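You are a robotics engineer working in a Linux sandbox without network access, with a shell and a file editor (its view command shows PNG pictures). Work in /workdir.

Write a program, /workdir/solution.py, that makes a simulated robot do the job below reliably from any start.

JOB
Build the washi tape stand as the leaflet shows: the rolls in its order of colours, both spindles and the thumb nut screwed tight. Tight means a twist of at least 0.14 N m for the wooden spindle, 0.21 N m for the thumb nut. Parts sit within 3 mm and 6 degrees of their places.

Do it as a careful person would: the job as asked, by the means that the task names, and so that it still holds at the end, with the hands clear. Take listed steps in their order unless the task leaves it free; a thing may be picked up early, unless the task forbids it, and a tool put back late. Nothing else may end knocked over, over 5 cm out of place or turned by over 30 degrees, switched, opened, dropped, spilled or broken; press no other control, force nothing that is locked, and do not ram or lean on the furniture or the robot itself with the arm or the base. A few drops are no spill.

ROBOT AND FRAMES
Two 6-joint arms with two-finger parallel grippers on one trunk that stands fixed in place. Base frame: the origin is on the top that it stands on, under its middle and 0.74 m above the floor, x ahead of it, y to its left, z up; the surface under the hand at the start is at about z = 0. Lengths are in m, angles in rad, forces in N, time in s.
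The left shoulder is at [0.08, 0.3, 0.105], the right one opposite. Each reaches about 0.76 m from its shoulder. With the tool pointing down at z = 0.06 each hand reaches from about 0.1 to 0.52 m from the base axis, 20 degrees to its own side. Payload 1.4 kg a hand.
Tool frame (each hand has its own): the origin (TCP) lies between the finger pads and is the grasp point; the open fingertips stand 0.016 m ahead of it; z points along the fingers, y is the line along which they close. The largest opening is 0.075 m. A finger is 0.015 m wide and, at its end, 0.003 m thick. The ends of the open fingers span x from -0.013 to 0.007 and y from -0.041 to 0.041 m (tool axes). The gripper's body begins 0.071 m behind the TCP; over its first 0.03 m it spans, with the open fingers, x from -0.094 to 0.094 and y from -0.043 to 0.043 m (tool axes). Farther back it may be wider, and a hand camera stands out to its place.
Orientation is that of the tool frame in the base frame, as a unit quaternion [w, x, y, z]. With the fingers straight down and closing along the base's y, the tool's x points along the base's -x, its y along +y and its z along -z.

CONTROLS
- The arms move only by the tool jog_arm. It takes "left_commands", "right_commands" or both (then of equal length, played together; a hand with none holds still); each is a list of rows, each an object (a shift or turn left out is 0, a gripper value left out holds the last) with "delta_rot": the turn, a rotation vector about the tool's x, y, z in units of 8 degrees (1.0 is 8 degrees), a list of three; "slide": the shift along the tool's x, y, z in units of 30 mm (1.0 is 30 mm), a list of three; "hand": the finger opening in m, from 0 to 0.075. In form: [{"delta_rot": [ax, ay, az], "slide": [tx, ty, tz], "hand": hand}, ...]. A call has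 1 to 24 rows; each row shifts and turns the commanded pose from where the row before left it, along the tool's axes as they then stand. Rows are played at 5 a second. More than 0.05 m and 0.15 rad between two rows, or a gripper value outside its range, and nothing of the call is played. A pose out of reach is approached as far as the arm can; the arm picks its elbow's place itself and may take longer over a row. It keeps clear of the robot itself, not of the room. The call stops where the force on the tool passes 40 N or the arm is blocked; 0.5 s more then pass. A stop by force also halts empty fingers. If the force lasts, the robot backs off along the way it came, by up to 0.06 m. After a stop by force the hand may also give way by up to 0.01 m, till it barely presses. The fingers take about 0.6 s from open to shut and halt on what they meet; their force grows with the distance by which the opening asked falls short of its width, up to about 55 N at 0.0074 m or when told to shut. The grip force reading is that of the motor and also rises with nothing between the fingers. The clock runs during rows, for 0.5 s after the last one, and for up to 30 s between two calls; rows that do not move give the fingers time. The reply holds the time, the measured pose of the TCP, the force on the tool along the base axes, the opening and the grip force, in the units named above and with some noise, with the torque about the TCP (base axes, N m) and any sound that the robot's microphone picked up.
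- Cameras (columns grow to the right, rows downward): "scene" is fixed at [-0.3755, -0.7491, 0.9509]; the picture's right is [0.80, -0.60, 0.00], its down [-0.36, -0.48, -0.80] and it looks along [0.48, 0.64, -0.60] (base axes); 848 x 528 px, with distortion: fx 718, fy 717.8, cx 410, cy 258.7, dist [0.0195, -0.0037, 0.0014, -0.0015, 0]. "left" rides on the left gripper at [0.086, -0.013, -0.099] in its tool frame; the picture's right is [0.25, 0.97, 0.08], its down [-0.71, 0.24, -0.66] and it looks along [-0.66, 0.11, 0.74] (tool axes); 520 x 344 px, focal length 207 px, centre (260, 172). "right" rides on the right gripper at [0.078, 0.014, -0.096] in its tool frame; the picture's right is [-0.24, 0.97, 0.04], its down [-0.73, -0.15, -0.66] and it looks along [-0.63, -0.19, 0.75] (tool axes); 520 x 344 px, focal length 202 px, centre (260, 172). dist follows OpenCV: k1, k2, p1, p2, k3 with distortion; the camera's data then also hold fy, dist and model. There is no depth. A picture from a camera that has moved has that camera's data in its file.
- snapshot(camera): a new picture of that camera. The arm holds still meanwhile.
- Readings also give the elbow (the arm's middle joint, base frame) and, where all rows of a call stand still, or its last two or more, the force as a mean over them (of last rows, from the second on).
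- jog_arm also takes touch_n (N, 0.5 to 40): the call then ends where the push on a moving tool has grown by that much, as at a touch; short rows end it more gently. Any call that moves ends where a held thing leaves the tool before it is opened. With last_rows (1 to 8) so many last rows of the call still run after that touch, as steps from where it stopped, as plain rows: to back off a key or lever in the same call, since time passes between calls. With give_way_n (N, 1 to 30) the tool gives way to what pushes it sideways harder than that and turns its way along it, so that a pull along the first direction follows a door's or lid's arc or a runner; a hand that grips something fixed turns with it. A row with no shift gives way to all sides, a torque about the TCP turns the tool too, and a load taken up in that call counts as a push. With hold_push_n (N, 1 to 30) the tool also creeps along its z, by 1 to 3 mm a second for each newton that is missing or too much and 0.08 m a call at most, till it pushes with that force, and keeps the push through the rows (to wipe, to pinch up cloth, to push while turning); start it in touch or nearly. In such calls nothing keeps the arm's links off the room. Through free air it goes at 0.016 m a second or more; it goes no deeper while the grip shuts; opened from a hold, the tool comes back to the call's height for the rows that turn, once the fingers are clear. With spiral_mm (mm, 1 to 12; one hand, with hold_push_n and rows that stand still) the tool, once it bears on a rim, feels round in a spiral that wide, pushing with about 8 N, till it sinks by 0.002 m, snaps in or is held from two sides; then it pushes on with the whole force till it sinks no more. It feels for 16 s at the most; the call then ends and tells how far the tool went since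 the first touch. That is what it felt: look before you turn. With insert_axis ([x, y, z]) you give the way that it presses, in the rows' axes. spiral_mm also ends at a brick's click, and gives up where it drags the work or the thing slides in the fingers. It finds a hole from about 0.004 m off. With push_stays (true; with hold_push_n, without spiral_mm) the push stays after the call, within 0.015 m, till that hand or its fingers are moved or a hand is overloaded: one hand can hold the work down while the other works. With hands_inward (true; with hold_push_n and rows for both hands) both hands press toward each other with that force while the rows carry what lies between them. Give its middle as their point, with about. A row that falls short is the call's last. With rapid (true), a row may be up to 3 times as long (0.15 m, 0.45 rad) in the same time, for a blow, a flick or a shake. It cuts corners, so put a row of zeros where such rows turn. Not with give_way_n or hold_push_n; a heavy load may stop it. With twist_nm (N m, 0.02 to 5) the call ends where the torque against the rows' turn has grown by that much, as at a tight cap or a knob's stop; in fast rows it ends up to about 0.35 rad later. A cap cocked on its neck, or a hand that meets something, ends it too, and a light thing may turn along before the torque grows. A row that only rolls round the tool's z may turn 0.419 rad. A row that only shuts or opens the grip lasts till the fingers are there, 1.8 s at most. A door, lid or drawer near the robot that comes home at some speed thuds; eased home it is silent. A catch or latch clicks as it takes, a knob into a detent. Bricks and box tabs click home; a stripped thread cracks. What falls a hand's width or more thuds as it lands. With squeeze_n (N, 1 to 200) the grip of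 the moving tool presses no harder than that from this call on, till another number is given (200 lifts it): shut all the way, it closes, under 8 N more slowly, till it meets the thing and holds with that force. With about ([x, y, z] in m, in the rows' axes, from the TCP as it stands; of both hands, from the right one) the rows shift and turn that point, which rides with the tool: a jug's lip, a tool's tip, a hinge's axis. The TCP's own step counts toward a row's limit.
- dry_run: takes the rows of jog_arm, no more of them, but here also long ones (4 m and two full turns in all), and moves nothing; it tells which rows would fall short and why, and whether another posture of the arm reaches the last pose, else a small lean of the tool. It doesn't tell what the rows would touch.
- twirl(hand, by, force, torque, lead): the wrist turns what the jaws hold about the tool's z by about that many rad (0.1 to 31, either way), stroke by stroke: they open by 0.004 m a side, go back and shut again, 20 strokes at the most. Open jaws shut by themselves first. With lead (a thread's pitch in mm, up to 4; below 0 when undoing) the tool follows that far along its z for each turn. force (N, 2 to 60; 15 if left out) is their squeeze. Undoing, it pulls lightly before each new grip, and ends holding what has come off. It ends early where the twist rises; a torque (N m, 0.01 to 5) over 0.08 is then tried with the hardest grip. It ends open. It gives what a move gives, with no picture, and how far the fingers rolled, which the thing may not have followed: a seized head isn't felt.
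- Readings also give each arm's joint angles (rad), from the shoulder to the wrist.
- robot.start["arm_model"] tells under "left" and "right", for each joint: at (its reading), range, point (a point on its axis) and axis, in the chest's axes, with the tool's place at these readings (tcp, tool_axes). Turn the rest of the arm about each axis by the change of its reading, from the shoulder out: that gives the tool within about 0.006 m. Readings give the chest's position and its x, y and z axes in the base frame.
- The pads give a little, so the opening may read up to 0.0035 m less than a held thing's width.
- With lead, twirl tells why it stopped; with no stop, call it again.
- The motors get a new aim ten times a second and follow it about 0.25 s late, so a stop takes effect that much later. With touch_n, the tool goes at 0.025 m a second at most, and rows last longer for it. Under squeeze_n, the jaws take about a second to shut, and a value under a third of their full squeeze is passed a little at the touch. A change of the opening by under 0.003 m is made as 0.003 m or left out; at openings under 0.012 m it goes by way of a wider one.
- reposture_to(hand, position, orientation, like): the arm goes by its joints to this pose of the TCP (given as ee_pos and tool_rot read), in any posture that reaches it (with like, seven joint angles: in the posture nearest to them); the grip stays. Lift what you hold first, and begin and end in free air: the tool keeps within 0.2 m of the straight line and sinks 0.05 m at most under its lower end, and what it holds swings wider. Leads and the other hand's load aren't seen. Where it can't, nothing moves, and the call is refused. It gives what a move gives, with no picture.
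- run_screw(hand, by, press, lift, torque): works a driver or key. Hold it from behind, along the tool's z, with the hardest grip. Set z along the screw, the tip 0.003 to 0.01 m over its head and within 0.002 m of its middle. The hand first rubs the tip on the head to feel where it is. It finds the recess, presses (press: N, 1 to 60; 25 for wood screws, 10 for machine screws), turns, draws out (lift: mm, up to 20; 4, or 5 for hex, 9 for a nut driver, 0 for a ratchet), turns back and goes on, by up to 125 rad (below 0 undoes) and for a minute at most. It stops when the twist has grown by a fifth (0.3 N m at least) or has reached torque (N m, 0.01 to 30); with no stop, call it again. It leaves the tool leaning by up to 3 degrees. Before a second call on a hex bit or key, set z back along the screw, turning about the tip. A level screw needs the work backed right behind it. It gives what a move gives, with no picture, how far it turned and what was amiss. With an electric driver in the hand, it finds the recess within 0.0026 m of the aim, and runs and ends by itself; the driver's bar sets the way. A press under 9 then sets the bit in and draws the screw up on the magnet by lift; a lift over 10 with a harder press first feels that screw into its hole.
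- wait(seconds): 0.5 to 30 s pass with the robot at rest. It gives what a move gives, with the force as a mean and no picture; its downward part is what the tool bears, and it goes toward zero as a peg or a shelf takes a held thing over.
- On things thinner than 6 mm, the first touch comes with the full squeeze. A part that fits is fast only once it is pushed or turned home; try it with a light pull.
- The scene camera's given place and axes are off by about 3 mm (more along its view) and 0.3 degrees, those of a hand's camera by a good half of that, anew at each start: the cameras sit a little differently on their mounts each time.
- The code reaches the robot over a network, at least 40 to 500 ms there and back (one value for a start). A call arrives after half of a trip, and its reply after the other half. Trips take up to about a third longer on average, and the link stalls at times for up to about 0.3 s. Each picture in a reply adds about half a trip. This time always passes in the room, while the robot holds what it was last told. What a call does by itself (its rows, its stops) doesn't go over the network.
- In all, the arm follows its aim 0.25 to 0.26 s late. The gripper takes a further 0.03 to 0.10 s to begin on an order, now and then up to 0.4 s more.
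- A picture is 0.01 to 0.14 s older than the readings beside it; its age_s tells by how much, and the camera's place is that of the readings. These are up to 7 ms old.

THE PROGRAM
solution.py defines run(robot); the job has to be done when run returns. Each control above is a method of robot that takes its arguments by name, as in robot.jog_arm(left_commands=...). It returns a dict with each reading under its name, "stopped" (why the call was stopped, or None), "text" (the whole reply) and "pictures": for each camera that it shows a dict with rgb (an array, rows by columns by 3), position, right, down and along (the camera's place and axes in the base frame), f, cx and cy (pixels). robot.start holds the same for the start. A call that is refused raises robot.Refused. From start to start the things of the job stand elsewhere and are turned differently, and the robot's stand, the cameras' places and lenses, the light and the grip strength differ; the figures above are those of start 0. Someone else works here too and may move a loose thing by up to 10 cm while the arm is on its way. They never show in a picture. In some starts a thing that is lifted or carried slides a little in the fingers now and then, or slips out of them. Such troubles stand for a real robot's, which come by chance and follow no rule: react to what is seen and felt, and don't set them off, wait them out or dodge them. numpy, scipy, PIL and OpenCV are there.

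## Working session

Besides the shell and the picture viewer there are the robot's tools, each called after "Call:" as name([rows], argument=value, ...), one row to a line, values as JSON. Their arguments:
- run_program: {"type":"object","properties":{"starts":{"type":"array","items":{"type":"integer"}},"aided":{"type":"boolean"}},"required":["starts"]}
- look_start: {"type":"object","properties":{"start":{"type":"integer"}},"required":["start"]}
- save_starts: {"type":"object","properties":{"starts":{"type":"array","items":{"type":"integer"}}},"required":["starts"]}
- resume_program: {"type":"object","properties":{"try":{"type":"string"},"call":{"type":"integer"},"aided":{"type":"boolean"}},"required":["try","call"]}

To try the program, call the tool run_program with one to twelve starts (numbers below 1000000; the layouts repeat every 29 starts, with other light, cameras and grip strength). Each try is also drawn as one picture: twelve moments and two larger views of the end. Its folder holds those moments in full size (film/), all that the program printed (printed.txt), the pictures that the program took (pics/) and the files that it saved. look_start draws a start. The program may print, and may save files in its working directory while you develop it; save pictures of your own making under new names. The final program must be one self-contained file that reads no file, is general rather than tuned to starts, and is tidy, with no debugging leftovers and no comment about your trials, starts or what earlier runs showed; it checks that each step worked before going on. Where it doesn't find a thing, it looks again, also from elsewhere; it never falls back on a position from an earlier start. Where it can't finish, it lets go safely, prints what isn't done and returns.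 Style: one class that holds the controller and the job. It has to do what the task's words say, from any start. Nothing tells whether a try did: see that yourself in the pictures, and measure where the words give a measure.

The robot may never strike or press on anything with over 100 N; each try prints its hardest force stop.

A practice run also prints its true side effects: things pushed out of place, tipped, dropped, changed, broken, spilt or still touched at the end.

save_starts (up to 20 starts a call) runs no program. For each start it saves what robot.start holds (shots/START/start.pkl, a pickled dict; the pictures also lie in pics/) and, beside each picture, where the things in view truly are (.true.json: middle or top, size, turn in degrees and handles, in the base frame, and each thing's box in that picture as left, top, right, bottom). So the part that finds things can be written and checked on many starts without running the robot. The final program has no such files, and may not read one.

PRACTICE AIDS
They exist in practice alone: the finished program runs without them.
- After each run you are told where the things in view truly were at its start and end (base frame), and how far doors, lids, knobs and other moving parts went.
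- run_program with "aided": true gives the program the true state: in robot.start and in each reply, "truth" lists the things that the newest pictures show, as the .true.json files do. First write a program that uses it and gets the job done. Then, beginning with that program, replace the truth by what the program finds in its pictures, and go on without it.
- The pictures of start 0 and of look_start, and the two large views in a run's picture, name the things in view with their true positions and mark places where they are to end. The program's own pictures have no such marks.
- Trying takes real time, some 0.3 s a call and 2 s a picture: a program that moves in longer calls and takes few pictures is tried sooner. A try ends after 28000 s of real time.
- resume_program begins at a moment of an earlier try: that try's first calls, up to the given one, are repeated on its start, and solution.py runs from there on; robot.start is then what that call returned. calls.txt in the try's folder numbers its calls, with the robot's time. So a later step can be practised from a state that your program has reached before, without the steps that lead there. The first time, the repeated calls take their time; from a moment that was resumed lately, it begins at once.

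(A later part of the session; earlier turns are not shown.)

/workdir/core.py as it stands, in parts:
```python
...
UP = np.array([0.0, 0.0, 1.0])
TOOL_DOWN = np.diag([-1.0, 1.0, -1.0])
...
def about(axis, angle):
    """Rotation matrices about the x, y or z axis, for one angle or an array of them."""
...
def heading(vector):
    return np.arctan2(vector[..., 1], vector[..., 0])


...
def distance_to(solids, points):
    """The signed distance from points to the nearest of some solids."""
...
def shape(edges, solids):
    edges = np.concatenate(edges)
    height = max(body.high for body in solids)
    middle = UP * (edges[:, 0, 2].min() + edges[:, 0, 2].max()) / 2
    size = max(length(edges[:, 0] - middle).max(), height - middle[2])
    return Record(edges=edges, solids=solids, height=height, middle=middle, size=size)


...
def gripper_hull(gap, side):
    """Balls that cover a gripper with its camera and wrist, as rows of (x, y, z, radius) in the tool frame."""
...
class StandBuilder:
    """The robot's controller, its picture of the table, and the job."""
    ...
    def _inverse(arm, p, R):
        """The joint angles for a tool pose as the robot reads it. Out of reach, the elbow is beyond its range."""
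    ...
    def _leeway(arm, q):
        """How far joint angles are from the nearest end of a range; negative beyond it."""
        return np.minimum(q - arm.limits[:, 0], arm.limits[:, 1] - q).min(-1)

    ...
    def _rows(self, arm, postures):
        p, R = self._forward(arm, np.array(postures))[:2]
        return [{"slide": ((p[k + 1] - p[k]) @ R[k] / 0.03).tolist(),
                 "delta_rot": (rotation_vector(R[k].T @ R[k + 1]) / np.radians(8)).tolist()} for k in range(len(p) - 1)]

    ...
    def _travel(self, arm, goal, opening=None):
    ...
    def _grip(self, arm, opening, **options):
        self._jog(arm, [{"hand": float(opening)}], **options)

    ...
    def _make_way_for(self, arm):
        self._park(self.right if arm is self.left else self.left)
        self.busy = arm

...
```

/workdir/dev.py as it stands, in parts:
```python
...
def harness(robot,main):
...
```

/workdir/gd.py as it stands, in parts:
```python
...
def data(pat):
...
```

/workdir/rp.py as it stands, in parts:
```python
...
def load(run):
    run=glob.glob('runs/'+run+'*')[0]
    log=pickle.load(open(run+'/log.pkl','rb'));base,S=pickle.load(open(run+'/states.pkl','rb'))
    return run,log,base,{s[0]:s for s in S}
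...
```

```bash
cd /workdir && cat src/c_see.py src/d_find.py
```

```text
    # ---------------------------------------------------------------- seeing

    def _make_view(self, camera, picture):
        """A picture with its camera, in colours that make the table a neutral grey of brightness 1."""
        arm = self.arms.get(camera)
        p, R = self._forward(arm, arm.q)[:2] if arm else self._frame(None)
        axes = Rotation.from_matrix(np.c_[picture["right"], picture["down"], picture["along"]]).as_matrix()
        view = Record(arm=arm, mount_p=(picture["position"] - p) @ R, mount_R=R.T @ axes, dist=picture.get("dist"),
                      focal=np.array([picture["f"], picture.get("fy", picture["f"])]),
                      centre=np.array([picture["cx"], picture["cy"]]) - 0.5, figures={}, scores={},
                      posture=arm and (arm.q, arm.play), gap=arm and arm.gap, limbs=self._limbs(),
                      image=cv2.GaussianBlur(np.float32(picture["rgb"]) ** GAMMA, (0, 0), 0.6) ** (1 / GAMMA))
        self._place_camera(view)
        pixels = np.mgrid[0:view.image.shape[1]:6, 0:view.image.shape[0]:6].reshape(2, -1).T
        spots = cast(view, pixels, 0)
        on_table = (np.abs(spots[:, :2] - [0.22, 0.05]) < [0.22, 0.33]).all(1)
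        on_table[on_table] = ~self._behind_robot(view, spots[on_table])
        colours = view.image[pixels[:, 1], pixels[:, 0]]
        if camera in self.table_colour:
            balanced = colours / self.table_colour[camera]
            on_table &= np.abs(chroma(balanced)) < 0.25 * balanced.mean(1)
        if on_table.sum() > 400 or camera not in self.table_colour:
            colours = colours[on_table] if on_table.sum() > 50 else colours
            self.table_colour[camera] = np.median(colours[colours.sum(1) >= np.percentile(colours.sum(1), 40)], 0)
        view.image /= self.table_colour[camera]
        view.tints = chroma(view.image)
        view.glare = cv2.GaussianBlur(np.float32(picture["rgb"].max(2) > 244), (0, 0), 0.8)
        return view

    def _limbs(self):
        """Points along the trunk and the arms."""
        lines = [(0.05 * UP, np.array([-0.2, 0, 0.6]))]
        for arm in self.arms.values():
            p, _, points = self._forward(arm, arm.q)[:3]
            lines += zip(points, [*points[1:], p])
        return np.concatenate([np.linspace(a, b, int(length(b - a) / 0.03) + 1) for a, b in lines])

    def _describe_camera(self, arm):
        """A hand's camera in its tool frame, with a mask of where in its picture the open fingers leave it clear."""
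        camera = self._make_view(arm.name, self.robot.start["pictures"][arm.name])
        camera.p, camera.R, camera.gap = camera.mount_p, camera.mount_R, FULL_OPENING
        pixels = np.mgrid[0:camera.image.shape[1]:4, 0:camera.image.shape[0]:4].T
        rays = np.dstack([(pixels - camera.centre) / camera.focal, np.ones(pixels.shape[:2])]) @ camera.R.T
        clear = in_frame(camera, pixels) & ~self._behind_robot(camera, camera.p + rays.reshape(-1, 3)).reshape(rays.shape[:2])
        clear = cv2.resize(cv2.erode(np.float32(clear), np.ones((9, 9))), None, fx=4, fy=4)
        return Record(p=camera.p, R=camera.R, dist=None, focal=camera.focal, centre=camera.centre, clear=clear)

    def _snapshot(self, camera):
        return self._make_view(camera, self.robot.snapshot(camera=camera)["pictures"][camera])

    @staticmethod
    def _figure(view, colour):
        """The picture in three channels: its brightness, how much it has of a colour, and where glare hides that."""
        if colour not in view.figures:
            brightness = view.image ** GAMMA @ np.float32([0.23, 0.48, 0.09])
            tint = (view.tints * np.exp(-1j * np.radians(HUES.get(colour, 0)))).real
            view.figures = {colour: np.float32(np.dstack([brightness, tint, view.glare]))}
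        return view.figures[colour]

    @staticmethod
    def _behind_robot(view, points):
        if view.arm is None:
            return (length(np.cross(view.limbs - view.p, unit(points - view.p)[:, None])) < 0.05).any(1)
        rays = (points - view.p) @ view.R @ view.mount_R.T
        steps = np.arange(0.06, 0.2, 0.003)
        way = view.mount_p + unit(rays)[:, None] * steps[:, None]
        return (inside_gripper(way, view.gap, 0.002) & (steps < length(rays)[:, None])).any(1)

    def _hidden(self, view, points, bodies):
        """Which points are hidden by the robot or by some parts, each given as (shape, p, R, margin)."""
        hidden = ~in_frame(view, project(view, points)) | ((points - view.p) @ view.R[:, 2] < 0.03)
        hidden[~hidden] = self._behind_robot(view, points[~hidden])
        rays, distances = unit(view.p - points), length(view.p - points)
        steps = np.r_[0.0015:0.02:0.0015, 0.02:min(distances.max(), 0.26):0.004]
        for body, p, R, margin in bodies:
            middle = p + R @ body.middle - points
            near = ~hidden & (length(middle) ** 2 - np.maximum(np.sum(middle * rays, 1), 0) ** 2 < (body.size + 0.002) ** 2)
            if near.any():
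                way = points[near, None] + rays[near, None] * np.minimum(steps, distances[near, None])[..., None]
                gaps = distance_to(body.solids, (way - p) @ R)
                hidden[near] = (gaps < np.minimum(0.1 * steps - 0.0006, margin)).any(1)
        return hidden

    def _bodies(self, without=None):
        return [(part.shape, *self._frame(part), 0.001) for part in self._known_parts()
                if without is None or (part is not without and part.carrier is not without)]

    def _outline(self, view, part, p, R):
        """The edge samples that a view would show of a part at a pose, or None if they are too few to go by."""
        edges = part.shape.edges
        facing = np.einsum("nij,nj->ni", edges[:, 2:4], (view.p - p) @ R - edges[:, 0]) > 0
        silhouette = facing[:, 0] != facing[:, 1]
        shown = silhouette | (facing[:, 0] & edges[:, 4].any(1))
        edges, silhouette = edges[shown] @ R.T, silhouette[shown]
        points = edges[:, 0] + p
        pixels = project(view, points)
        stretch = project(view, points + edges[:, 1]) - pixels
        outward = np.where(silhouette[:, None], edges[:, 2] + edges[:, 3], edges[:, 4])
        silhouette |= length(edges[:, 4]) > 1.5
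        normals = unit(stretch[:, ::-1] * [1, -1])
        normals *= np.sign(np.sum(normals * (project(view, points + 1e-4 * outward) - pixels), 1))[:, None]
        weights = np.minimum(length(stretch) / 2.5, 1) * np.where(silhouette, 1, 0.6)
        riders = [(other.shape, p + R @ other.p, R @ other.R, 0.001)
                  for other in self.parts if other.carrier is part and other.p is not None]
        free = ~self._hidden(view, points, self._bodies(part) + riders + [(part.shape, p, R, -0.0004)])
        extent, share = weights[free].sum(), weights[free].sum() / (weights.sum() + 1e-9)
        if share < 0.25 or extent < 9:
            return None
        return Record(points=(points[free] - p) @ R, pixels=pixels[free], normals=normals[free], weights=weights[free],
                      silhouette=silhouette[free], extent=extent, share=share)

    @staticmethod
    def _contrast(part, outline, step):
        """How much a step in the figure, from inside to outside, looks like the edge expected at each sample."""
        light, tint = step[..., 0], np.maximum(step[..., 1], 0.3 * step[..., 2] - 0.003)
        return np.where(outline.silhouette, np.minimum(np.hypot(light, tint), 5 * tint) if part.colour else -light,
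                        np.abs(light) if part.colour == "brass" else light)

    def _best_shift(self, figure, part, outline, covariance):
        """The shift in the picture, within its covariance, that puts most of an outline on edges."""
        reach = int(min(3 * np.sqrt(np.linalg.eigvalsh(covariance)[1]), 50))
        if reach < 2:
            return np.zeros(2)
        shifts = np.mgrid[-reach:reach + 1, -reach:reach + 1].reshape(2, -1).T
        oddness = np.sum(shifts @ np.linalg.inv(covariance + np.eye(2)) * shifts, 1)
        shifts, oddness = shifts[oddness < 10], oddness[oddness < 10]
        pixels = outline.pixels + shifts[:, None]
        step = sample(figure, pixels - outline.normals) - sample(figure, pixels + outline.normals)
        merit = np.tanh(np.maximum(self._contrast(part, outline, step), 0) / 0.2) @ outline.weights / outline.extent
        return shifts[np.argmax(merit - 0.01 * oddness)]

    def _find_edges(self, figure, part, outline, reach):
        """For each sample of an outline, how far along its normal the clearest edge lies, and its contrast."""
        offsets = np.arange(-reach - 1.25, reach + 1.3, 0.5)
        profile = sample(figure, outline.pixels + outline.normals * offsets[:, None, None])
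        drops, offsets = self._contrast(part, outline, profile[:-3] - profile[3:]).T, offsets[:-3] + 0.75
        peaks = (drops[:, 1:-1] >= drops[:, :-2]) & (drops[:, 1:-1] > drops[:, 2:])
        merit = peaks * np.minimum(drops[:, 1:-1], 0.25) * np.exp(-0.7 * (offsets[1:-1] / reach) ** 2)
        best, rows = merit.argmax(1) + 1, np.arange(len(drops))
        before, top, after = drops[rows, best - 1], drops[rows, best], drops[rows, best + 1]
        between = np.clip(0.25 * (after - before) / np.maximum(2 * top - before - after, 1e-6), -0.25, 0.25)
        return offsets[best] + between, np.where(merit.max(1) > 0, top, 0)

    def _fit(self, view, part, p, R, doubt, hue_slack=0):
        """Fit a part's outline to a view, from a pose that is known with the covariance `doubt`.

        Gives None if too little of the part is in sight. Else it gives the fitted pose, the share of the outline that
        lies on edges of the part's colour (score), and the measurement in information form.
        """
        outline = self._outline(view, part, p, R)
        if outline is None:
            return None
        figure = self._figure(view, part.colour)
        centre = pixel_motion(view, p + outline.points.mean(0, keepdims=True) @ R.T, p)[0]
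        spread = centre @ doubt @ centre.T
        shift = self._best_shift(figure, part, outline, spread)
        change = doubt @ centre.T @ np.linalg.solve(spread + 0.1 * np.eye(2), shift)
        if length(shift) > 1.5:
            outline = self._outline(view, part, p + change[:3], spin(change[3:]) @ R)
            if outline is None:
                return None
        for reach in (3.0, 2.0, 1.5):
            points = p + change[:3] + outline.points @ (spin(change[3:]) @ R).T
            outline.pixels = project(view, points)
            offsets, drops = self._find_edges(figure, part, outline, reach)
            found = drops > max(0.04, 0.2 * np.median(drops))
            slopes = np.einsum("ni,nij->nj", outline.normals, pixel_motion(view, points, p + change[:3]))
            targets = offsets + slopes @ change
            # More unknowns take up what many edges may have in common: a small shift, a swelling, a change of size.
            size = np.sum((outline.pixels - outline.pixels.mean(0)) * outline.normals, 1)
            slopes = np.c_[slopes, 0.15 * outline.normals, 0.25 * outline.silhouette, 0.25 * ~outline.silhouette, 0.03 * size]
            misfit = offsets
            for _ in range(3):
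                weights = outline.weights * found / (1 + (misfit / (0.3 * reach)) ** 2) / 0.35 ** 2
                full, pulls = slopes.T * weights @ slopes, slopes.T @ (weights * targets)
                common = np.linalg.inv(full[6:, 6:] + np.eye(5))
                information = full[:6, :6] - full[:6, 6:] @ common @ full[6:, :6]
                pull = pulls[:6] - full[:6, 6:] @ common @ pulls[6:]
                change = doubt @ np.linalg.solve(np.eye(6) + information @ doubt, pull)
                shared = common @ (pulls[6:] - full[6:, :6] @ change)
                misfit = targets - slopes @ np.r_[change, np.clip(shared, -2.5, 2.5)]
        good = found & (np.abs(misfit) < 0.8)
        # Brass has no edge where it mirrors the black fingers or the base.
        dim = ~good & (sample(figure, outline.pixels[None])[0, :, 0] < 0.1)
        excused = 0.6 * outline.weights @ dim if part.colour == "brass" and part.carrier else 0
        score = outline.weights @ good / (outline.extent - excused)
        inside = (outline.pixels - 1.5 * outline.normals)[good & outline.silhouette]
        if not len(inside) or not self._has_colour(view, part, inside, hue_slack):
            score = 0.0
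        return Record(p=p + change[:3], R=spin(change[3:]) @ R, score=score, share=outline.share,
                      extent=outline.extent, information=information, pull=pull,
                      dbg=(outline, good), #D
                      )

    @staticmethod
    def _has_colour(view, part, pixels, slack):
        colours = sample(view.image, pixels[None])[sample(view.glare, pixels[None]) < 0.2]
        if len(colours) < 0.1 * len(pixels):
            return part.colour in ("brass", "wood")
        tints = chroma(colours)
        saturation = np.median(np.abs(tints) / (colours.max(1) + 0.05))
        if part.colour is None:
            return saturation < 0.2
        rivals = [hue_error(tints.mean(), colour) for layer in ROLL_LAYERS for colour in layer if part.kind == "roll"]
        tolerance = min(rivals + [14 if part.colour == "wood" else 25]) + slack
        return hue_error(tints.mean(), part.colour) <= tolerance and saturation > 0.1

    def _track(self, view, part, search=True):
        """Look for a part where it should be, and learn from it. The view keeps how well it matched."""
        p, R = self._frame(part)
        motion = self._relative_motion(view, part, p)
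        fit = self._fit(view, part, p, R, motion @ self.covariance @ motion.T, hue_slack=9)
        if fit is None:
            return
        view.scores[part.name] = fit.score
        if search and fit.score < MATCH and fit.share > 0.5 and self._catch_up(view, part):
            self._track(view, part, search=False)
        elif fit.score >= MATCH:
            part.misses = 0
            self._learn(motion, fit.information, fit.pull)
            self._place_camera(view)
        elif fit.score < MISMATCH and fit.share > 0.8 and unit(view.p - p)[2] > 0.35:
            part.misses += 1

    def _catch_up(self, view, part):
        """Tell whether a view shows that a part on the table has been pushed or turned a little, and follow it."""
        if part.carrier:
            return False
        doubt = self._resting_doubt(part.kind, part.R, 0.006, 0.06)
        turns = np.linspace(-0.3, 0.3, 7) if doubt[5, 5] > doubt[4, 4] else [0.0]
        fits = [self._fit(view, part, part.p, about("z", turn) @ part.R, doubt) for turn in turns]
        fits = [fit for fit in fits if fit and fit.score > 0.8 and fit.share > 0.5 and fit.extent > 35]
        if fits:
            fit = max(fits, key=lambda each: each.score)
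            self.say('caught up', part.name, (fit.p - part.p) * 1e3, rotation_vector(fit.R @ part.R.T)[2] * 57.3, view.scores[part.name], fit.score) #D
            part.p, part.R = fit.p, fit.R
            self.covariance[part.slot, part.slot] += doubt
        return bool(fits)

    @staticmethod
    def _in_sight(view, p):
        return in_frame(view, project(view, p), -40) and length(p - view.p) / view.focal[0] < 0.003

    def _study(self, view, last=()):
        """Track the known parts in a view: the nearest ones first, and those whose place is in question last."""
        in_sight = []
        for part in self._known_parts():
            p = self._frame(part)[0]
            if self._in_sight(view, p) and (length(view.p - p) < 0.3 or unit(view.p - p)[2] > 0.2):
                in_sight.append((any(part is other for other in last), length(p - view.p), len(in_sight), part))
        for *_, part in sorted(in_sight):
            self._track(view, part)
        return view


    # ---------------------------------------------------------------- finding parts

    def _patches(self, view, part):
        """The patches on the table that have a part's colour and about its size, as their middle pixel and heading."""
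        brightness, tint = view.image @ np.full(3, 1 / 3, np.float32), self._figure(view, part.colour)[..., 1]
        if part.colour:
            saturation = tint / (brightness + 0.2) * (tint > 0.93 * np.abs(view.tints))
            masks = [saturation > 0.12, saturation > 0.25]
        else:
            masks = [brightness < level for level in (0.35, 0.5, 0.62, 0.75)]
        unknown = np.ones(brightness.shape, np.uint8)
        for body, p, R, _ in self._bodies() if part.colour else []:
            if self._in_sight(view, p) and length(p - view.p) > 0.12:
                cv2.fillConvexPoly(unknown, cv2.convexHull(np.int32(project(view, p + body.edges[:, 0] @ R.T) + 0.5)), 0)
        if part.colour:
            masks.append(masks[0] & cv2.erode(unknown, np.ones((3, 3))))
        for mask in masks:
            mask = cv2.morphologyEx(np.uint8(mask), cv2.MORPH_CLOSE if part.colour else cv2.MORPH_OPEN, np.ones((3, 3)))
            for contour in cv2.findContours(mask, cv2.RETR_LIST, cv2.CHAIN_APPROX_NONE)[0]:
                if len(contour) > 24 and cv2.contourArea(contour, True) < -50:
                    (x, y), sides, angle = cv2.minAreaRect(np.float32(cast(view, contour[:, 0], 0.01)[:, :2]))
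                    size = max(sides) / (2 * part.shape.size)
                    if 0.5 < size < 2.2 and (TABLE[0, 0, :2] < (x, y)).all() and (TABLE[-1, -1, :2] > (x, y)).all():
                        yield np.array(cv2.minAreaRect(contour)[0]), np.radians(angle + 90 * (sides[1] > sides[0]))

    @staticmethod
    def _ways_to_rest(part, direction):
        """How a part may rest with its length in a direction: its orientation and the height of its middle."""
        ways = [(about("z", direction), part.shape.middle[2])]
        if part.kind in ("spindle", "tube"):
            ways += [(about("z", direction) @ about("y", way * np.pi / 2), GRIPS[part.kind].width / 2) for way in (1, -1)]
        return ways

    def _is_taken(self, point, part):
        """Whether another part or a leaflet is known to be at a point."""
        for other in self._known_parts():
            p, R = self._frame(other)
            local = (point - p) @ R
            if other is not part and min(distance_to(other.shape.solids, local), length(local - other.shape.middle) - 0.01) < 0.006:
                return True
        return self.bare.any() and point[0] > np.interp(point[1], TABLE[0, :, 1], self.wall) + 0.005

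    def _evidence(self, part, p, R, views):
        """How strongly some views speak for a part resting at a pose; negative where they speak against it."""
        doubt = self._resting_doubt(part.kind, R, 0.002, 0.04)
        fits = [self._fit(view, part, p, R, doubt) for view in views if self._in_sight(view, p)]
        return sum(max(fit.score - 0.55, -0.4) * fit.share * min(fit.extent / 50, 1) for fit in fits if fit)

    def _find(self, part, views, needed):
        """Search views for a part that rests anywhere on the table. Tells whether there was the evidence needed."""
        part.p, part.carrier, part.misses = None, None, 0
        candidates = []
        for view in views:
            for pixel, direction in self._patches(view, part):
                for R, height in self._ways_to_rest(part, direction):
                    middle = cast(view, pixel, height)
                    p = middle - R @ part.shape.middle
                    repeats = sum(length(fit.p - p) < 0.012 for _, fit, _ in candidates)
                    if repeats < 4 and not self._is_taken(middle * [1, 1, 0] + 0.005 * UP, part):
                        fit = self._fit(view, part, p, R, self._resting_doubt(part.kind, R, 0.004, 0.12))
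                        if fit and fit.score > 0.65 and fit.share > 0.6:
                            candidates.append((self._evidence(part, fit.p, fit.R, views), fit, view))
        evidence, fit, view = max(candidates, key=lambda candidate: candidate[0], default=(0, None, None))
        self.debug = candidates #D
        if len(views) > 1: self.say('find', part.name, len(views), evidence, fit and fit.p * 1e3, fit and fit.R[:, 2]) #D
        if evidence < needed:
            return False
        self._rest(part, fit.p, fit.R, 0.05, 0.3)
        with self._recalled(view):
            self._learn(self._relative_motion(view, part, part.p), fit.information, np.zeros(6))
        self.covariance[part.slot, part.slot] += self._resting_doubt(part.kind, part.R, 0.001, 0.02)
        return True

    @contextmanager
    def _recalled(self, view):
        """For a while, take an arm to be as it was when its camera took a view."""
        arm = view.arm or self.left
        present = arm.q, arm.play
        arm.q, arm.play = view.posture or present
        yield
        arm.q, arm.play = present

    def _read_label(self, views):
        """Turn the base's frame so that its label faces -y. Tells whether the views show on which side that is."""
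        p, R = self._frame(self.base)
        along = np.linspace(-0.07, 0.07, 57)
        on_label, off_label = np.abs(along) < LABEL_HALF - 0.003, np.abs(along) > LABEL_HALF + 0.005
        vote = 0.0
        for view in views:
            side = np.sign((view.p - p) @ R[:, 1])
            points = p + np.c_[along, 0 * along + side * (PLATE_HALF[1] + 0.0005), 0 * along + 0.0105] @ R.T
            shown = ~self._hidden(view, points, self._bodies(self.base))
            if min(shown[on_label].sum(), shown[off_label].sum()) > 8:
                brightness = sample(view.image, project(view, points)[None])[0].mean(1)
                contrast = np.median(brightness[shown & on_label]) - np.median(brightness[shown & off_label])
                ray = view.p - points.mean(0)
                height = 0.012 * view.focal[0] * abs(ray @ R[:, 1]) / (ray @ ray)
                vote += side * np.clip(height - 2.5, 0, 3) * np.clip(contrast / 0.07 - 1, -1, 2)
        if vote > 0:
            self.base.R = R @ about("z", np.pi)
        self.say('label', vote, np.degrees(heading(self.base.R[:, 0]))) #D
        return abs(vote) > 4

    def _map_table(self, views):
        """Find where the table is bare but for the kit, and from that where the leaflets stand."""
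        seen, plain = np.zeros((2, *TABLE.shape[:2]))
        for view in views:
            pixels = project(view, TABLE)
            weight = (unit(view.p - TABLE)[..., 2] > 0.45) * in_frame(view, pixels) * view.focal[0] / length(TABLE - view.p)
            if view.arm:
                weight *= sample(self.cameras[view.arm.name].clear, pixels)
            else:
                weight *= [~self._behind_robot(view, row) for row in TABLE]
            smooth = cv2.GaussianBlur(view.image, (0, 0), 0.8)
            brightness = smooth.mean(2)
            rough = cv2.morphologyEx(brightness, cv2.MORPH_GRADIENT, np.ones((5, 5))) > 0.11 * brightness
            odd = rough | (np.abs(chroma(smooth)) > 0.09 * brightness) | (brightness < 0.5)
            seen += weight
            plain += weight * sample(np.float32(~odd), pixels)
        bare = (plain > 0.5 * seen) | (self._room(TABLE) < 0.014)
        bare = cv2.morphologyEx(np.uint8(bare), cv2.MORPH_OPEN, cv2.getStructuringElement(cv2.MORPH_ELLIPSE, (7, 7)))
        regions = cv2.connectedComponents(bare)[1]
        self.bare = regions == np.bincount(regions[(self._room(TABLE) < 0.01) & (bare > 0)], minlength=1).argmax()
        far = TABLE[:, 0, 0] > NEAREST_WALL
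        open_ahead = cv2.morphologyEx(np.uint8(self.bare), cv2.MORPH_CLOSE, np.ones((9, 9)))[far]
        y = TABLE[0, :, 1]
        on_table = cv2.erode(np.uint8(self.bare.sum(0) > 20), np.ones(19)).ravel() > 0
        self.wall = np.interp(y, y[on_table], NEAREST_WALL + CELL * np.cumprod(open_ahead, 0).sum(0)[on_table])

    def _room(self, points, without=None):
        """How far points on the table are from the nearest part."""
        return np.min([distance_to(body.solids, (points + 0.007 * UP - p) @ R) for body, p, R, _ in self._bodies(without)], 0)
```

```bash
cd /workdir && cat x3.py gd.py gd2.py; cat build.py; cat dev.py; cat o.sh; ls
```

```text
import sys,glob,re; sys.path.insert(0,'/workdir')
from dev import *
def main(r):
    b=StandBuilder(r);b.errors[:]=0;rng=np.random.default_rng(int(r.start['left_ee_pos'][0]*1e4));D=[];b.floor=0.1
    for arm in b.arms.values():
      b._make_way_for(arm);turn=about('z',-arm.side*.5)
      for gap in (.075,.042):
        b._travel(arm,b._inverse(arm,arm.origin+turn@[.28,0,.09+gap/10],turn@about('y',-.2)@TOOL_DOWN),gap);b._grip(arm,gap)
        n=0
        while n<420:
            own=n%2;c=arm.origin*[1,1,0]*own;d=about('z',rng.uniform(-2.6,2.6))[:,0];z=.008+.25*rng.random()**2.5
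            P=c+z*UP+np.arange(.36,.03,-.0035)[:,None]*d
            az=heading(c+.13*d-arm.origin)
            R=about('z',az)@about('y',-np.clip(rng.normal(0,.45),-.9,1.3))@about('x',rng.normal(0,.25))@about('z',rng.uniform(-2,2))@TOOL_DOWN
            Q=b._inverse(arm,P,R);ok=b._leeway(arm,Q)>.02
            cl=np.full(len(Q),np.inf);balls=gripper_hull(gap,arm.side);cl=(distance_to(b.fixtures,P[:,None]+balls[:,:3]@R.T)-balls[:,3]).min(1)
            k=np.argmax(cl<.02)
            if k<8 or not ok[k-8:k+1].all() or ((balls[:,:3]@R.T)[:,2]+z-balls[:,3]).min()<-.01: continue
            e=k+1
            while e<min(k+10,len(Q)) and ok[e]: e+=1
            Q=Q[k-8:e];n+=1
            rows=b._rows(arm,[*np.linspace(arm.q,Q[0],8),*Q[1:]])
            t=r._r.dry_run(**{f'{arm.name}_commands':rows})['text'];D.append((arm.name,gap,own,Q,t))
    pickle.dump(D,open('guard.pkl','wb'))
def run(robot): harness(robot,main)
from rp import *
import re
from scipy.optimize import least_squares
b=builder('025_start195')
def data(pat):
    O=[]
    for f in glob.glob('runs/'+pat+'*/guard.pkl'):
        for name,gap,own,Q,t in pickle.load(open(f,'rb')):
            m=re.search(r'\(row (\d+): ([^;]*);',t);arm=b.arms[name]
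            if m and (int(m[1])<8 or 'body' not in m[2]): continue
            q=(Q[int(m[1])-7]+Q[int(m[1])-8])/2 if m else Q[-1]
            p,R,P,A=b._forward(arm,q);O.append((own,bool(m),arm.side,gap,q,p,R,arm.origin*[1,1,0],P))
    return Record(**dict(zip('own hit side gap q p R o P'.split(),map(np.array,zip(*O)))))
def pick(D,m): return Record(**{k:v[m] for k,v in vars(D).items()})
if __name__=='__main__':
    D=data('028');D=pick(D,D.own==1);ims=[]
    def panel(u,v,rng,title):
        im=np.full((400,400,3),255,np.uint8);s=400/rng[2]
        for k in np.arange(-.3,.3,.02):
            c=(200,200,200) if abs(k)>1e-6 else (0,0,255)
            cv2.line(im,(int((k-rng[0])*s),0),(int((k-rng[0])*s),399),c);cv2.line(im,(0,int(399-(k-rng[1])*s)),(399,int(399-(k-rng[1])*s)),c)
        x=((u-rng[0])*s).astype(int);y=(399-(v-rng[1])*s).astype(int);m=(x>=0)&(x<400)&(y>=0)&(y<400);im[y[m],x[m]]=0
        cv2.putText(im,title,(5,15),0,.5,(255,0,0),2);ims.append(im)
    ax=D.o[:,None]+np.linspace(0,.11,111)[:,None]*UP;L=((ax-D.p[:,None])@D.R);L[...,1]*=D.side[:,None];L=L.reshape(-1,3)
    for z in (0,-.03,-.06,-.09,-.12):
        m=np.abs(L[:,2]-z)<.012;panel(L[m,0],L[m,1],(-.2,-.18,.36),'tool xy at z=%.2f'%z)
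    m=np.abs(L[:,1])<.025;panel(L[m,0],-L[m,2],(-.2,-.12,.36),'tool x,-z')
    cv2.imwrite('tmp/m1.png',np.vstack([np.hstack(ims[:3]),np.hstack(ims[3:])]))
from gd import *
D=data('028');D=pick(D,D.own==1);N=len(D.q)
H=np.array([gripper_hull(g,s) for g,s in zip(D.gap,D.side)]);W=D.p[:,None]+H[...,:3]@D.R.transpose(0,2,1)-D.o[:,None]
T=about('z',-D.side*D.q[:,0]);L=W@T;grp=np.r_[[0]*3,[1]*6,[2]*72,[3]*(H.shape[1]-81)]
U=(L-[.02,0,.105])@about('y',D.q[:,1])
def dist(x):
    x=x/1e3
    d=[distance_to([solid(-.1,x[0],0)],W)-x[1],distance_to([solid(-.1,x[2],0,(x[3],x[4]))],W)-x[5],
       length(np.stack([U[...,0]-x[6],np.maximum(np.abs(U[...,1])-x[7],0),np.minimum(U[...,2]-x[8],0)],-1))-x[9],
       length(np.stack([L[...,0]-x[13],np.maximum(np.abs(L[...,1])-x[14],0),L[...,2]-x[15]],-1))-x[16]]
    return np.array(d)-H[...,3]-np.r_[x[10:13],0][grp]
def res(x):
    d=dist(x).min((0,2))*1e3;return np.r_[np.where(D.hit,d,np.minimum(d,0)),.05*(x-x0)]
x0=np.array([70,55,12,40,108,15,0,10,0,45,0,0,0,20,10,105,50.])
s=least_squares(res,x0,loss='soft_l1',f_scale=2,diff_step=None,max_nfev=14,x_scale=5)
d=dist(s.x);r=s.fun[:N];print(s.x.round(1),np.percentile(r[D.hit],[1,5,25,50,75,95,99]))
wb=d.min(2).argmin(0);wg=grp[d.min(0).argmin(1)]
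for i in range(4):
    for g in range(4):
        m=(wb==i)&(wg==g)&D.hit
        if m.sum(): print(['foot','plate','upper','shoulder'][i],['wrist','cam','body','finger'][g],m.sum(),r[m].mean().round(1),r[m].std().round(1),[r[m&(D.gap==v)].mean().round(1) for v in (.075,.042)],[r[m&(D.side==v)].mean().round(1) for v in (1,-1)])
import glob,sys,ast,inspect,re,builtins,textwrap
src=''.join(open(f).read() for f in sorted(glob.glob('/workdir/src/*.py')))
open('/workdir/core.py','w').write(src)
final=''.join(l for l in src.splitlines(True) if not l.rstrip().endswith('#D'))
open('/workdir/final.py','w').write(final)
ns={};exec(final,ns);C=ns['StandBuilder'];tree=ast.parse(final)
stored={n.attr for n in ast.walk(tree) if isinstance(n,ast.Attribute) and isinstance(n.ctx,ast.Store)}
for n in ast.walk(tree):
    if isinstance(n,ast.Attribute) and isinstance(n.value,ast.Name) and n.value.id=='self' and not hasattr(C,n.attr) and n.attr not in stored: print('no attr',n.attr,n.lineno)
    if isinstance(n,ast.Call):
        f=None
        if isinstance(n.func,ast.Attribute) and isinstance(n.func.value,ast.Name) and n.func.value.id=='self': f=getattr(C.__new__(C),n.func.attr,None)
        elif isinstance(n.func,ast.Name) and inspect.isfunction(ns.get(n.func.id)): f=ns[n.func.id]
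        if f:
            k=sum(2 if isinstance(a,ast.Starred) else 1 for a in n.args)
            try: inspect.signature(f).bind(*range(k),**{w.arg:0 for w in n.keywords if w.arg})
            except TypeError as e: print('call',n.lineno,ast.unparse(n.func),e)
for fn in [n for n in ast.walk(tree) if isinstance(n,ast.FunctionDef) and n.col_offset<=4]:
    bound={n.id for n in ast.walk(fn) if isinstance(n,ast.Name) and not isinstance(n.ctx,ast.Load)}|{n.arg for n in ast.walk(fn) if isinstance(n,ast.arg)}|{n.name for n in ast.walk(fn) if isinstance(n,(ast.FunctionDef,ast.ExceptHandler)) and n is not fn}
    used={n.id for n in ast.walk(fn) if isinstance(n,ast.Name) and isinstance(n.ctx,ast.Load)}
    for x in used-bound-set(ns)-set(dir(builtins)): print('undefined',x,'in',fn.name)
    for x in bound-used-{'_',None}: print('unused',x,'in',fn.name)
for name in [k for k in list(ns)+list(C.__dict__) if not k.startswith('__')]:
    if len(re.findall(r'\b'+name+r'\b',final))<2 and name!='run': print('unused name',name)
"""Development harness: logging proxy, checkpoints."""
import sys,pickle,time,os,traceback
sys.path.insert(0,'/workdir')
from core import *
import core
np.set_printoptions(precision=2,suppress=True,linewidth=220)
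def packed(r): return dict(r,pictures={c:dict(p,rgb=cv2.imencode('.png',p['rgb'])[1]) for c,p in r.get('pictures',{}).items()})
class Proxy:
    dry=False
    def __init__(s,robot):
        s._r=robot;s.start=dict(robot.start);s.Refused=robot.Refused
        s.log=[('start',{},packed(s.start))];s.last=s.start;s.truth=s.start.get('truth');s.base=0
    def __getattr__(s,name):
        def f(**k):
            r=getattr(s._r,name)(**k);s.log.append((name,k,packed(r)))
            if 'time' in r: s.last=r
            if r.get('truth'): s.truth=r['truth']
            extra=[x for x in r.get('text','').split('\n') if x and not x.startswith(('left','right','chest','time'))]
            if name!='snapshot' and any(w in ' '.join(extra) for w in('hear','sound','thud','crack','click','stop','short')): print('TEXT',s.n,extra)
            return r
        return f
    @property
    def n(s): return s.base+len(s.log)-1
def fmt(x):
    if isinstance(x,(float,np.floating)): return '%.2f'%x
    if isinstance(x,np.ndarray): return '['+' '.join(('%.1f' if np.abs(x).max()>1.001 else '%.2f')%v for v in x.ravel())+']'
    if isinstance(x,(tuple,list)): return '('+' '.join(fmt(v) for v in x)+')'
    return str(x)
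def say(b,*a): print('#%d %.0fs'%(b.robot.n,b.robot.last['time']),*[fmt(x) for x in a],flush=True)
STATES=[]
def said(b,v,arm):
    h=arm.held;sc=v.scores;v.seen={k:bool(x>=MATCH) for k,x in sc.items()}
    STATES.append((b.robot.n,v.p,v.R,v.gap,{p.name:b._frame(p) for p in b._known_parts()},dict(v.seen),sc))
    b.say(' look',sum(x==True for x in v.seen.values()),'base',sc.get('base'),[(n[:6],sc[n]) for n,x in v.seen.items() if x==False],*(('held',sc.get(h.name),h.p*1e3,h.R[:2,2]*57.3) if h else ()))
def where(b,part,seat=None):
    p,R=b._frame(part);l=(p-b.base.p)@b.base.R
    l[0]-=np.round(l[0]/STUD_OFFSET)*STUD_OFFSET
    return l*1e3,R[:2,2]*57.3
def true(b,part):
    p,R=b._frame(part);key=part.name.split()[0] if part.kind=='roll' else ''
    L=[t for t in b.robot.truth or [] if key in t['name'] and part.kind in t['name']]
    if not L: return ''
    t=min(L,key=lambda t:length(p[:2]-t['centre'][:2]));return 'T',np.r_[t['centre'][:2],t['foot_top_z'][0]]*1e3,int(t['yaw']),t['tilt']
def checkpoint(b,tag):
    r=b.robot;b.robot=None
    pickle.dump((r.n,b),open(f'ck_{r.n}.pkl','wb'));b.robot=r
    b.say('== STEP',tag)
def setback(b):
    e=sys.exc_info()[1];b.say('SETBACK',repr(e)[:150])
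    if type(e) is not RuntimeError: traceback.print_exc(file=sys.stdout)
for f in (say,said,where,true,checkpoint,setback): setattr(StandBuilder,f.__name__,f)
def restore(robot,path):
    n,b=pickle.load(open(path,'rb'));b.robot=robot;robot.base=n
    for part in b.parts: part.shape=SHAPES[part.kind]
    return b
def harness(robot,main):
    so=sys.stdout;sys.stdout=open('out.txt','w',buffering=1)
    r=Proxy(robot)
    try: main(r)
    except Exception:
        traceback.print_exc(file=sys.stdout);print(traceback.format_exc()[-400:],file=so)
    import resource;print('MEM',resource.getrusage(0).ru_maxrss//1024,'CPU',int(time.process_time()))
    pickle.dump(r.log,open('log.pkl','wb'));pickle.dump((r.base,STATES),open('states.pkl','wb'))
    sys.stdout=so
#!/bin/bash
# compact print of out.txt
for d in runs/$1*; do echo "== $d"; sed -E 's/ +/ /g; s/\[ /[/g; s/ \]/]/g; s/np\.[a-z0-9]+//g; s/ roll//g' $d/out.txt | grep -E "${2:-.}" | tail -n ${3:-200} | cut -c1-${4:-200}; done
__pycache__
bf.py
build.py
c1.py
c2.py
c3.py
c4.py
c5.py
core.py
d1.py
d2.py
d3.py
d4.py
de.py
de2.py
de3.py
dev.py
e1.py
e2.py
e3.py
e4.py
ed.py
f1.py
f2.py
final.py
full.py
g1.py
g10.py
g11.py
g12.py
g13.py
g14.py
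g15.py
g2.py
g3.py
g4.py
g5.py
g6.py
g7.py
g8.py
g9.py
gd.py
gd2.py
jl.py
lib0.py
lu.py
mktruth.py
mont.py
mv.py
o.sh
ov.py
par.sh
pics
plot.py
rp.py
runs
sh.py
shots
solution.py
src
st.py
start0
t1.py
t2.py
t3.py
tmp
tr.py
tx.py
v1.py
v2.py
v3.py
v4.py
v5.py
v6.py
vis0.py
x1.py
x2.py
x3.py
xs.py
```

```bash
cd /workdir && cat > x4.py <<'EOF'
import sys,glob,re; sys.path.insert(0,'/workdir')
from dev import *
def main(r):
    b=StandBuilder(r);b.errors[:]=0;rng=np.random.default_rng(int(r.start['left_ee_pos'][0]*1e4));D=[];b.floor=0.1
    for arm in b.arms.values():
      b._make_way_for(arm);turn=about('z',-arm.side*.6)
      for gap in (.06,):
        b._travel(arm,b._inverse(arm,arm.origin+turn@[.33,0,.09+gap/10],turn@about('y',-.2)@TOOL_DOWN),gap);b._grip(arm,gap)
        n=0
        while n<420:
            own=0;c=np.zeros(3);d=about('z',arm.side*rng.uniform(-.6,2.0))[:,0];z=.008+.3*rng.random()**2
            P=c+z*UP+np.arange(.36,.0,-.005)[:,None]*d
            az=heading(c+.13*d-arm.origin)
            R=about('z',az)@about('y',-np.clip(rng.normal(0,.45),-.9,1.3))@about('x',rng.normal(0,.25))@about('z',rng.uniform(-2,2))@TOOL_DOWN
            Q=b._inverse(arm,P,R);ok=b._leeway(arm,Q)>.02
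            balls=gripper_hull(gap,arm.side);cl=(distance_to(b.fixtures[:4],P[:,None]+balls[:,:3]@R.T)-balls[:,3]).min(1)
            c2=(distance_to(b.fixtures[4:],P[:,None]+balls[:,:3]@R.T)-balls[:,3]).min(1)
            k=np.argmax(cl<.0)
            if k<3 or not ok[k-3:k+6].all() or c2[k-3:k+6].min()<.045 or ((balls[:,:3]@R.T)[:,2]+z-balls[:,3]).min()<-.01: continue
            e=k+1
            while e<min(k+15,len(Q)) and ok[e]: e+=1
            Q=Q[k-3:e];n+=1
            rows=b._rows(arm,[*np.linspace(arm.q,Q[0],8),*Q[1:]])
            t=r._r.dry_run(**{f'{arm.name}_commands':rows})['text'];D.append((arm.name,gap,own,Q,t))
    pickle.dump(D,open('guard.pkl','wb'))
def run(robot): harness(robot,main)
EOF
cp x4.py solution.py; python3 -c "
import pickle
D=pickle.load(open('runs/028_start0/guard.pkl','rb'))
import collections,re
for d in D[:6]: print(d[4][:600]);print()
"
```

```text
left hand would fall short: row 4, 5, 6, 7, 8, 9, 10, 11, 12, 13, 14, 15, 16, 17, 18, 19, 20, 21, 22, 23, 24 (row 4: the arm would meet the robot's body; short by 0.042 m and 0.227 rad; another posture of the arm reaches the last pose)

left hand would fall short: row 17, 18, 19, 20, 21, 22, 23, 24 (row 17: the arm would meet the robot's body; short by 0.003 m and 0.0 rad; no clear posture reaches the last pose from here; it does with the tool turned by [0.157, 0.209, 0.017] rad about the base axes)

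every row is in reach

every row is in reach

left hand would fall short: row 5, 6, 7, 8, 9, 10, 11, 12, 13, 14, 15, 16, 17, 18, 19, 20, 21, 22, 23, 24 (row 5: the arm would meet the robot's body; short by 0.029 m and 0.087 rad; another posture of the arm reaches the last pose)

left hand would fall short: row 17, 18, 19, 20, 21, 22, 23, 24 (row 17: the arm would meet the robot's body; short by 0.003 m and 0.0 rad; no clear posture reaches the last pose from here)
```

Call:
run_program(starts=[0,1], aided=true)

```text
start 0: the program ran to its end; ended at 114 s after 846 calls; force stops 0; side effects: none; picture: runs/029_start0/film.png
truly, at the start (base frame, m): iron stand base middle [0.383, 0.088, 0.051], turned -91.0 degrees; brass tube middle [0.196, 0.02, 0.032], turned -101.0 degrees; red dotty washi roll middle [0.306, -0.12, 0.007], turned -158.0 degrees; orange dotty washi roll middle [0.259, 0.18, 0.007], turned 52.0 degrees; yellow dotty washi roll middle [0.464, -0.144, 0.007], turned -161.0 degrees; green dotty washi roll middle [0.273, 0.089, 0.007], turned -131.0 degrees; teal dotty washi roll middle [0.317, 0.316, 0.007], turned 39.0 degrees; blue dotty washi roll middle [0.185, 0.305, 0.007], turned 26.0 degrees; purple dotty washi roll middle [0.403, -0.208, 0.007], turned -76.0 degrees; pink dotty washi roll middle [0.114, 0.121, 0.007], turned 125.0 degrees; keeper bar middle [0.439, 0.295, 0.005], turned -133.0 degrees; wooden spindle middle [0.469, 0.179, 0.014], turned -38.0 degrees; wooden spindle middle [0.456, 0.065, 0.014], turned -75.0 degrees; thumb nut middle [0.299, -0.038, 0.007], turned 114.0 degrees; brass press cap middle [0.419, -0.267, 0.006], turned 86.0 degrees; brass press cap middle [0.358, -0.277, 0.006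], turned 116.0 degrees
truly, at the end (base frame, m): iron stand base middle [0.383, 0.088, 0.051], turned -91.0 degrees; brass tube middle [0.196, 0.02, 0.032], turned -101.0 degrees; red dotty washi roll middle [0.306, -0.12, 0.007], turned -158.0 degrees; orange dotty washi roll middle [0.259, 0.18, 0.007], turned 52.0 degrees; yellow dotty washi roll middle [0.464, -0.144, 0.007], turned -161.0 degrees; green dotty washi roll middle [0.273, 0.089, 0.007], turned -131.0 degrees; teal dotty washi roll middle [0.317, 0.316, 0.007], turned 39.0 degrees; blue dotty washi roll middle [0.185, 0.305, 0.007], turned 26.0 degrees; purple dotty washi roll middle [0.403, -0.208, 0.007], turned -76.0 degrees; pink dotty washi roll middle [0.114, 0.121, 0.007], turned 125.0 degrees; keeper bar middle [0.439, 0.295, 0.005], turned -133.0 degrees; wooden spindle middle [0.469, 0.179, 0.014], turned -38.0 degrees; wooden spindle middle [0.456, 0.065, 0.014], turned -75.0 degrees; thumb nut middle [0.299, -0.038, 0.007], turned 114.0 degrees; brass press cap middle [0.358, -0.277, 0.006], turned 116.0 degrees; brass press cap middle [0.419, -0.267, 0.006], turned 86.0 degrees

start 1: the program ran to its end; ended at 158 s after 846 calls; force stops 0; side effects: none; picture: runs/029_start1/film.png
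truly, at the start (base frame, m): iron stand base middle [0.32, 0.066, 0.048], turned 91.0 degrees; brass tube middle [0.149, 0.073, 0.029], turned -87.0 degrees; red dotty washi roll middle [0.393, 0.026, 0.005], turned -64.0 degrees; orange dotty washi roll middle [0.398, -0.173, 0.005], turned 62.0 degrees; yellow dotty washi roll middle [0.171, 0.335, 0.005], turned 148.0 degrees; green dotty washi roll middle [0.15, 0.28, 0.005], turned -25.0 degrees; teal dotty washi roll middle [0.22, 0.143, 0.005], turned -8.0 degrees; blue dotty washi roll middle [0.282, 0.216, 0.005], turned 152.0 degrees; purple dotty washi roll middle [0.324, -0.055, 0.005], turned 96.0 degrees; pink dotty washi roll middle [0.406, 0.128, 0.005], turned 32.0 degrees; keeper bar middle [0.342, 0.43, 0.002], turned 99.0 degrees; wooden spindle middle [0.238, -0.003, 0.011], turned -93.0 degrees; wooden spindle middle [0.155, -0.001, 0.011], turned 58.0 degrees; thumb nut middle [0.133, -0.067, 0.004], turned 150.0 degrees; brass press cap middle [0.337, -0.23, 0.004], turned 107.0 degrees; starry backing board middle [0.398, -0.412, 0.013], turned -73.0 degrees
truly, at the end (base frame, m): iron stand base middle [0.32, 0.066, 0.048], turned 91.0 degrees; brass tube middle [0.149, 0.073, 0.029], turned -87.0 degrees; red dotty washi roll middle [0.393, 0.026, 0.005], turned -64.0 degrees; orange dotty washi roll middle [0.398, -0.173, 0.005], turned 62.0 degrees; yellow dotty washi roll middle [0.171, 0.335, 0.005], turned 148.0 degrees; green dotty washi roll middle [0.15, 0.28, 0.005], turned -25.0 degrees; teal dotty washi roll middle [0.22, 0.143, 0.005], turned -8.0 degrees; blue dotty washi roll middle [0.282, 0.216, 0.005], turned 152.0 degrees; purple dotty washi roll middle [0.324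, -0.055, 0.005], turned 96.0 degrees; pink dotty washi roll middle [0.406, 0.128, 0.005], turned 32.0 degrees; keeper bar middle [0.342, 0.43, 0.002], turned 99.0 degrees; wooden spindle middle [0.238, -0.003, 0.011], turned -93.0 degrees; wooden spindle middle [0.155, -0.001, 0.011], turned 58.0 degrees; thumb nut middle [0.133, -0.067, 0.004], turned 150.0 degrees; brass press cap middle [0.338, -0.156, 0.004], turned 77.0 degrees; brass press cap middle [0.273, -0.165, 0.004], turned 57.0 degrees
```

```bash
cd /workdir && export OMP_NUM_THREADS=1 OPENBLAS_NUM_THREADS=1 && cat > gd3.py <<'EOF'
from gd import *
D=data('029');N=len(D.q);print(N,D.hit.sum())
H=np.array([gripper_hull(g,s) for g,s in zip(D.gap,D.side)]);W=D.p[:,None]+H[...,:3]@D.R.transpose(0,2,1)
grp=np.r_[[0]*3,[1]*6,[2]*72,[3]*(H.shape[1]-81)]
rad=H[...,3]+np.array([-.012,-.010,.002,0])[grp]
d=np.array([distance_to([f],W)-rad for f in b.fixtures[:4]])
r=d.min((0,2))*1e3;wb=d.min(2).argmin(0);wg=grp[d.min(0).argmin(1)]
for i in range(4):
    for g in range(4):
        m=(wb==i)&(wg==g)
        if (m&D.hit).sum(): print(i,['wrist','cam','body','finger'][g],(m&D.hit).sum(),np.percentile(r[m&D.hit],[5,50,95]).round(1),'nohit',(m&~D.hit).sum(),np.percentile(r[m&~D.hit],[5,50]).round(1) if (m&~D.hit).any() else '')
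# picture of the free space: all hull points
ims=[]
def panel(u,v,rr,rng,title):
    im=np.full((400,400,3),255,np.uint8);s=400/rng[2]
    x=((u-rng[0])*s).astype(int);y=(399-(v-rng[1])*s).astype(int)
    for a,c,e in zip(x,y,rr): cv2.circle(im,(int(a),int(c)),int(e*s),(0,0,0),-1)
    for k in np.arange(-.3,.5,.02):
        c=(200,200,200) if abs(k)>1e-6 else (0,0,255)
        cv2.line(im,(int((k-rng[0])*s),0),(int((k-rng[0])*s),399),c);cv2.line(im,(0,int(399-(k-rng[1])*s)),(399,int(399-(k-rng[1])*s)),c)
    cv2.putText(im,title,(5,15),0,.5,(255,0,0),2);ims.append(im)
Wf=W.reshape(-1,3);rf=rad.ravel()
for z in (.01,.04,.08,.12,.18,.26):
    m=np.abs(Wf[:,2]-z)<np.maximum(rf,.008);panel(Wf[m,0],Wf[m,1],np.sqrt(np.maximum(rf[m]**2-(Wf[m,2]-z)**2,0)),(-.12,-.12,.24),'z=%.2f'%z)
cv2.imwrite('tmp/m1.png',np.vstack([np.hstack(ims[:3]),np.hstack(ims[3:])]))
EOF
python3 gd3.py
```

```text
1507 1313
0 cam 6 [-25.3 -16.2  -6.6] nohit 0 
0 body 7 [-19.8 -16.5  -7.5] nohit 1 [-11.4 -11.4]
0 finger 257 [-18.8 -11.8  -3.2] nohit 0 
1 cam 29 [-28.3 -18.7 -11.6] nohit 3 [-11.1  -4.8]
1 body 42 [-23.8 -14.7  -7.7] nohit 0 
1 finger 184 [-19.6 -14.   -6.6] nohit 0 
2 wrist 10 [-33.5 -18.3  -8.6] nohit 0 
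2 cam 109 [-32.8 -23.1 -10.6] nohit 25 [-31.1 -17.6]
2 body 100 [-30.4 -22.4 -13.8] nohit 0 
2 finger 300 [-29.2 -21.2 -11. ] nohit 11 [-21.1 -13. ]
3 wrist 16 [-55.1 -38.6 -21.1] nohit 5 [-50.4 -25.8]
3 cam 75 [-48.4 -29.9 -13.6] nohit 72 [-45.2 -24.7]
3 body 69 [-53.4 -27.9 -11.8] nohit 18 [-38.5 -22.6]
3 finger 109 [-44.6 -25.   -8.8] nohit 59 [-45.9 -24.2]
```

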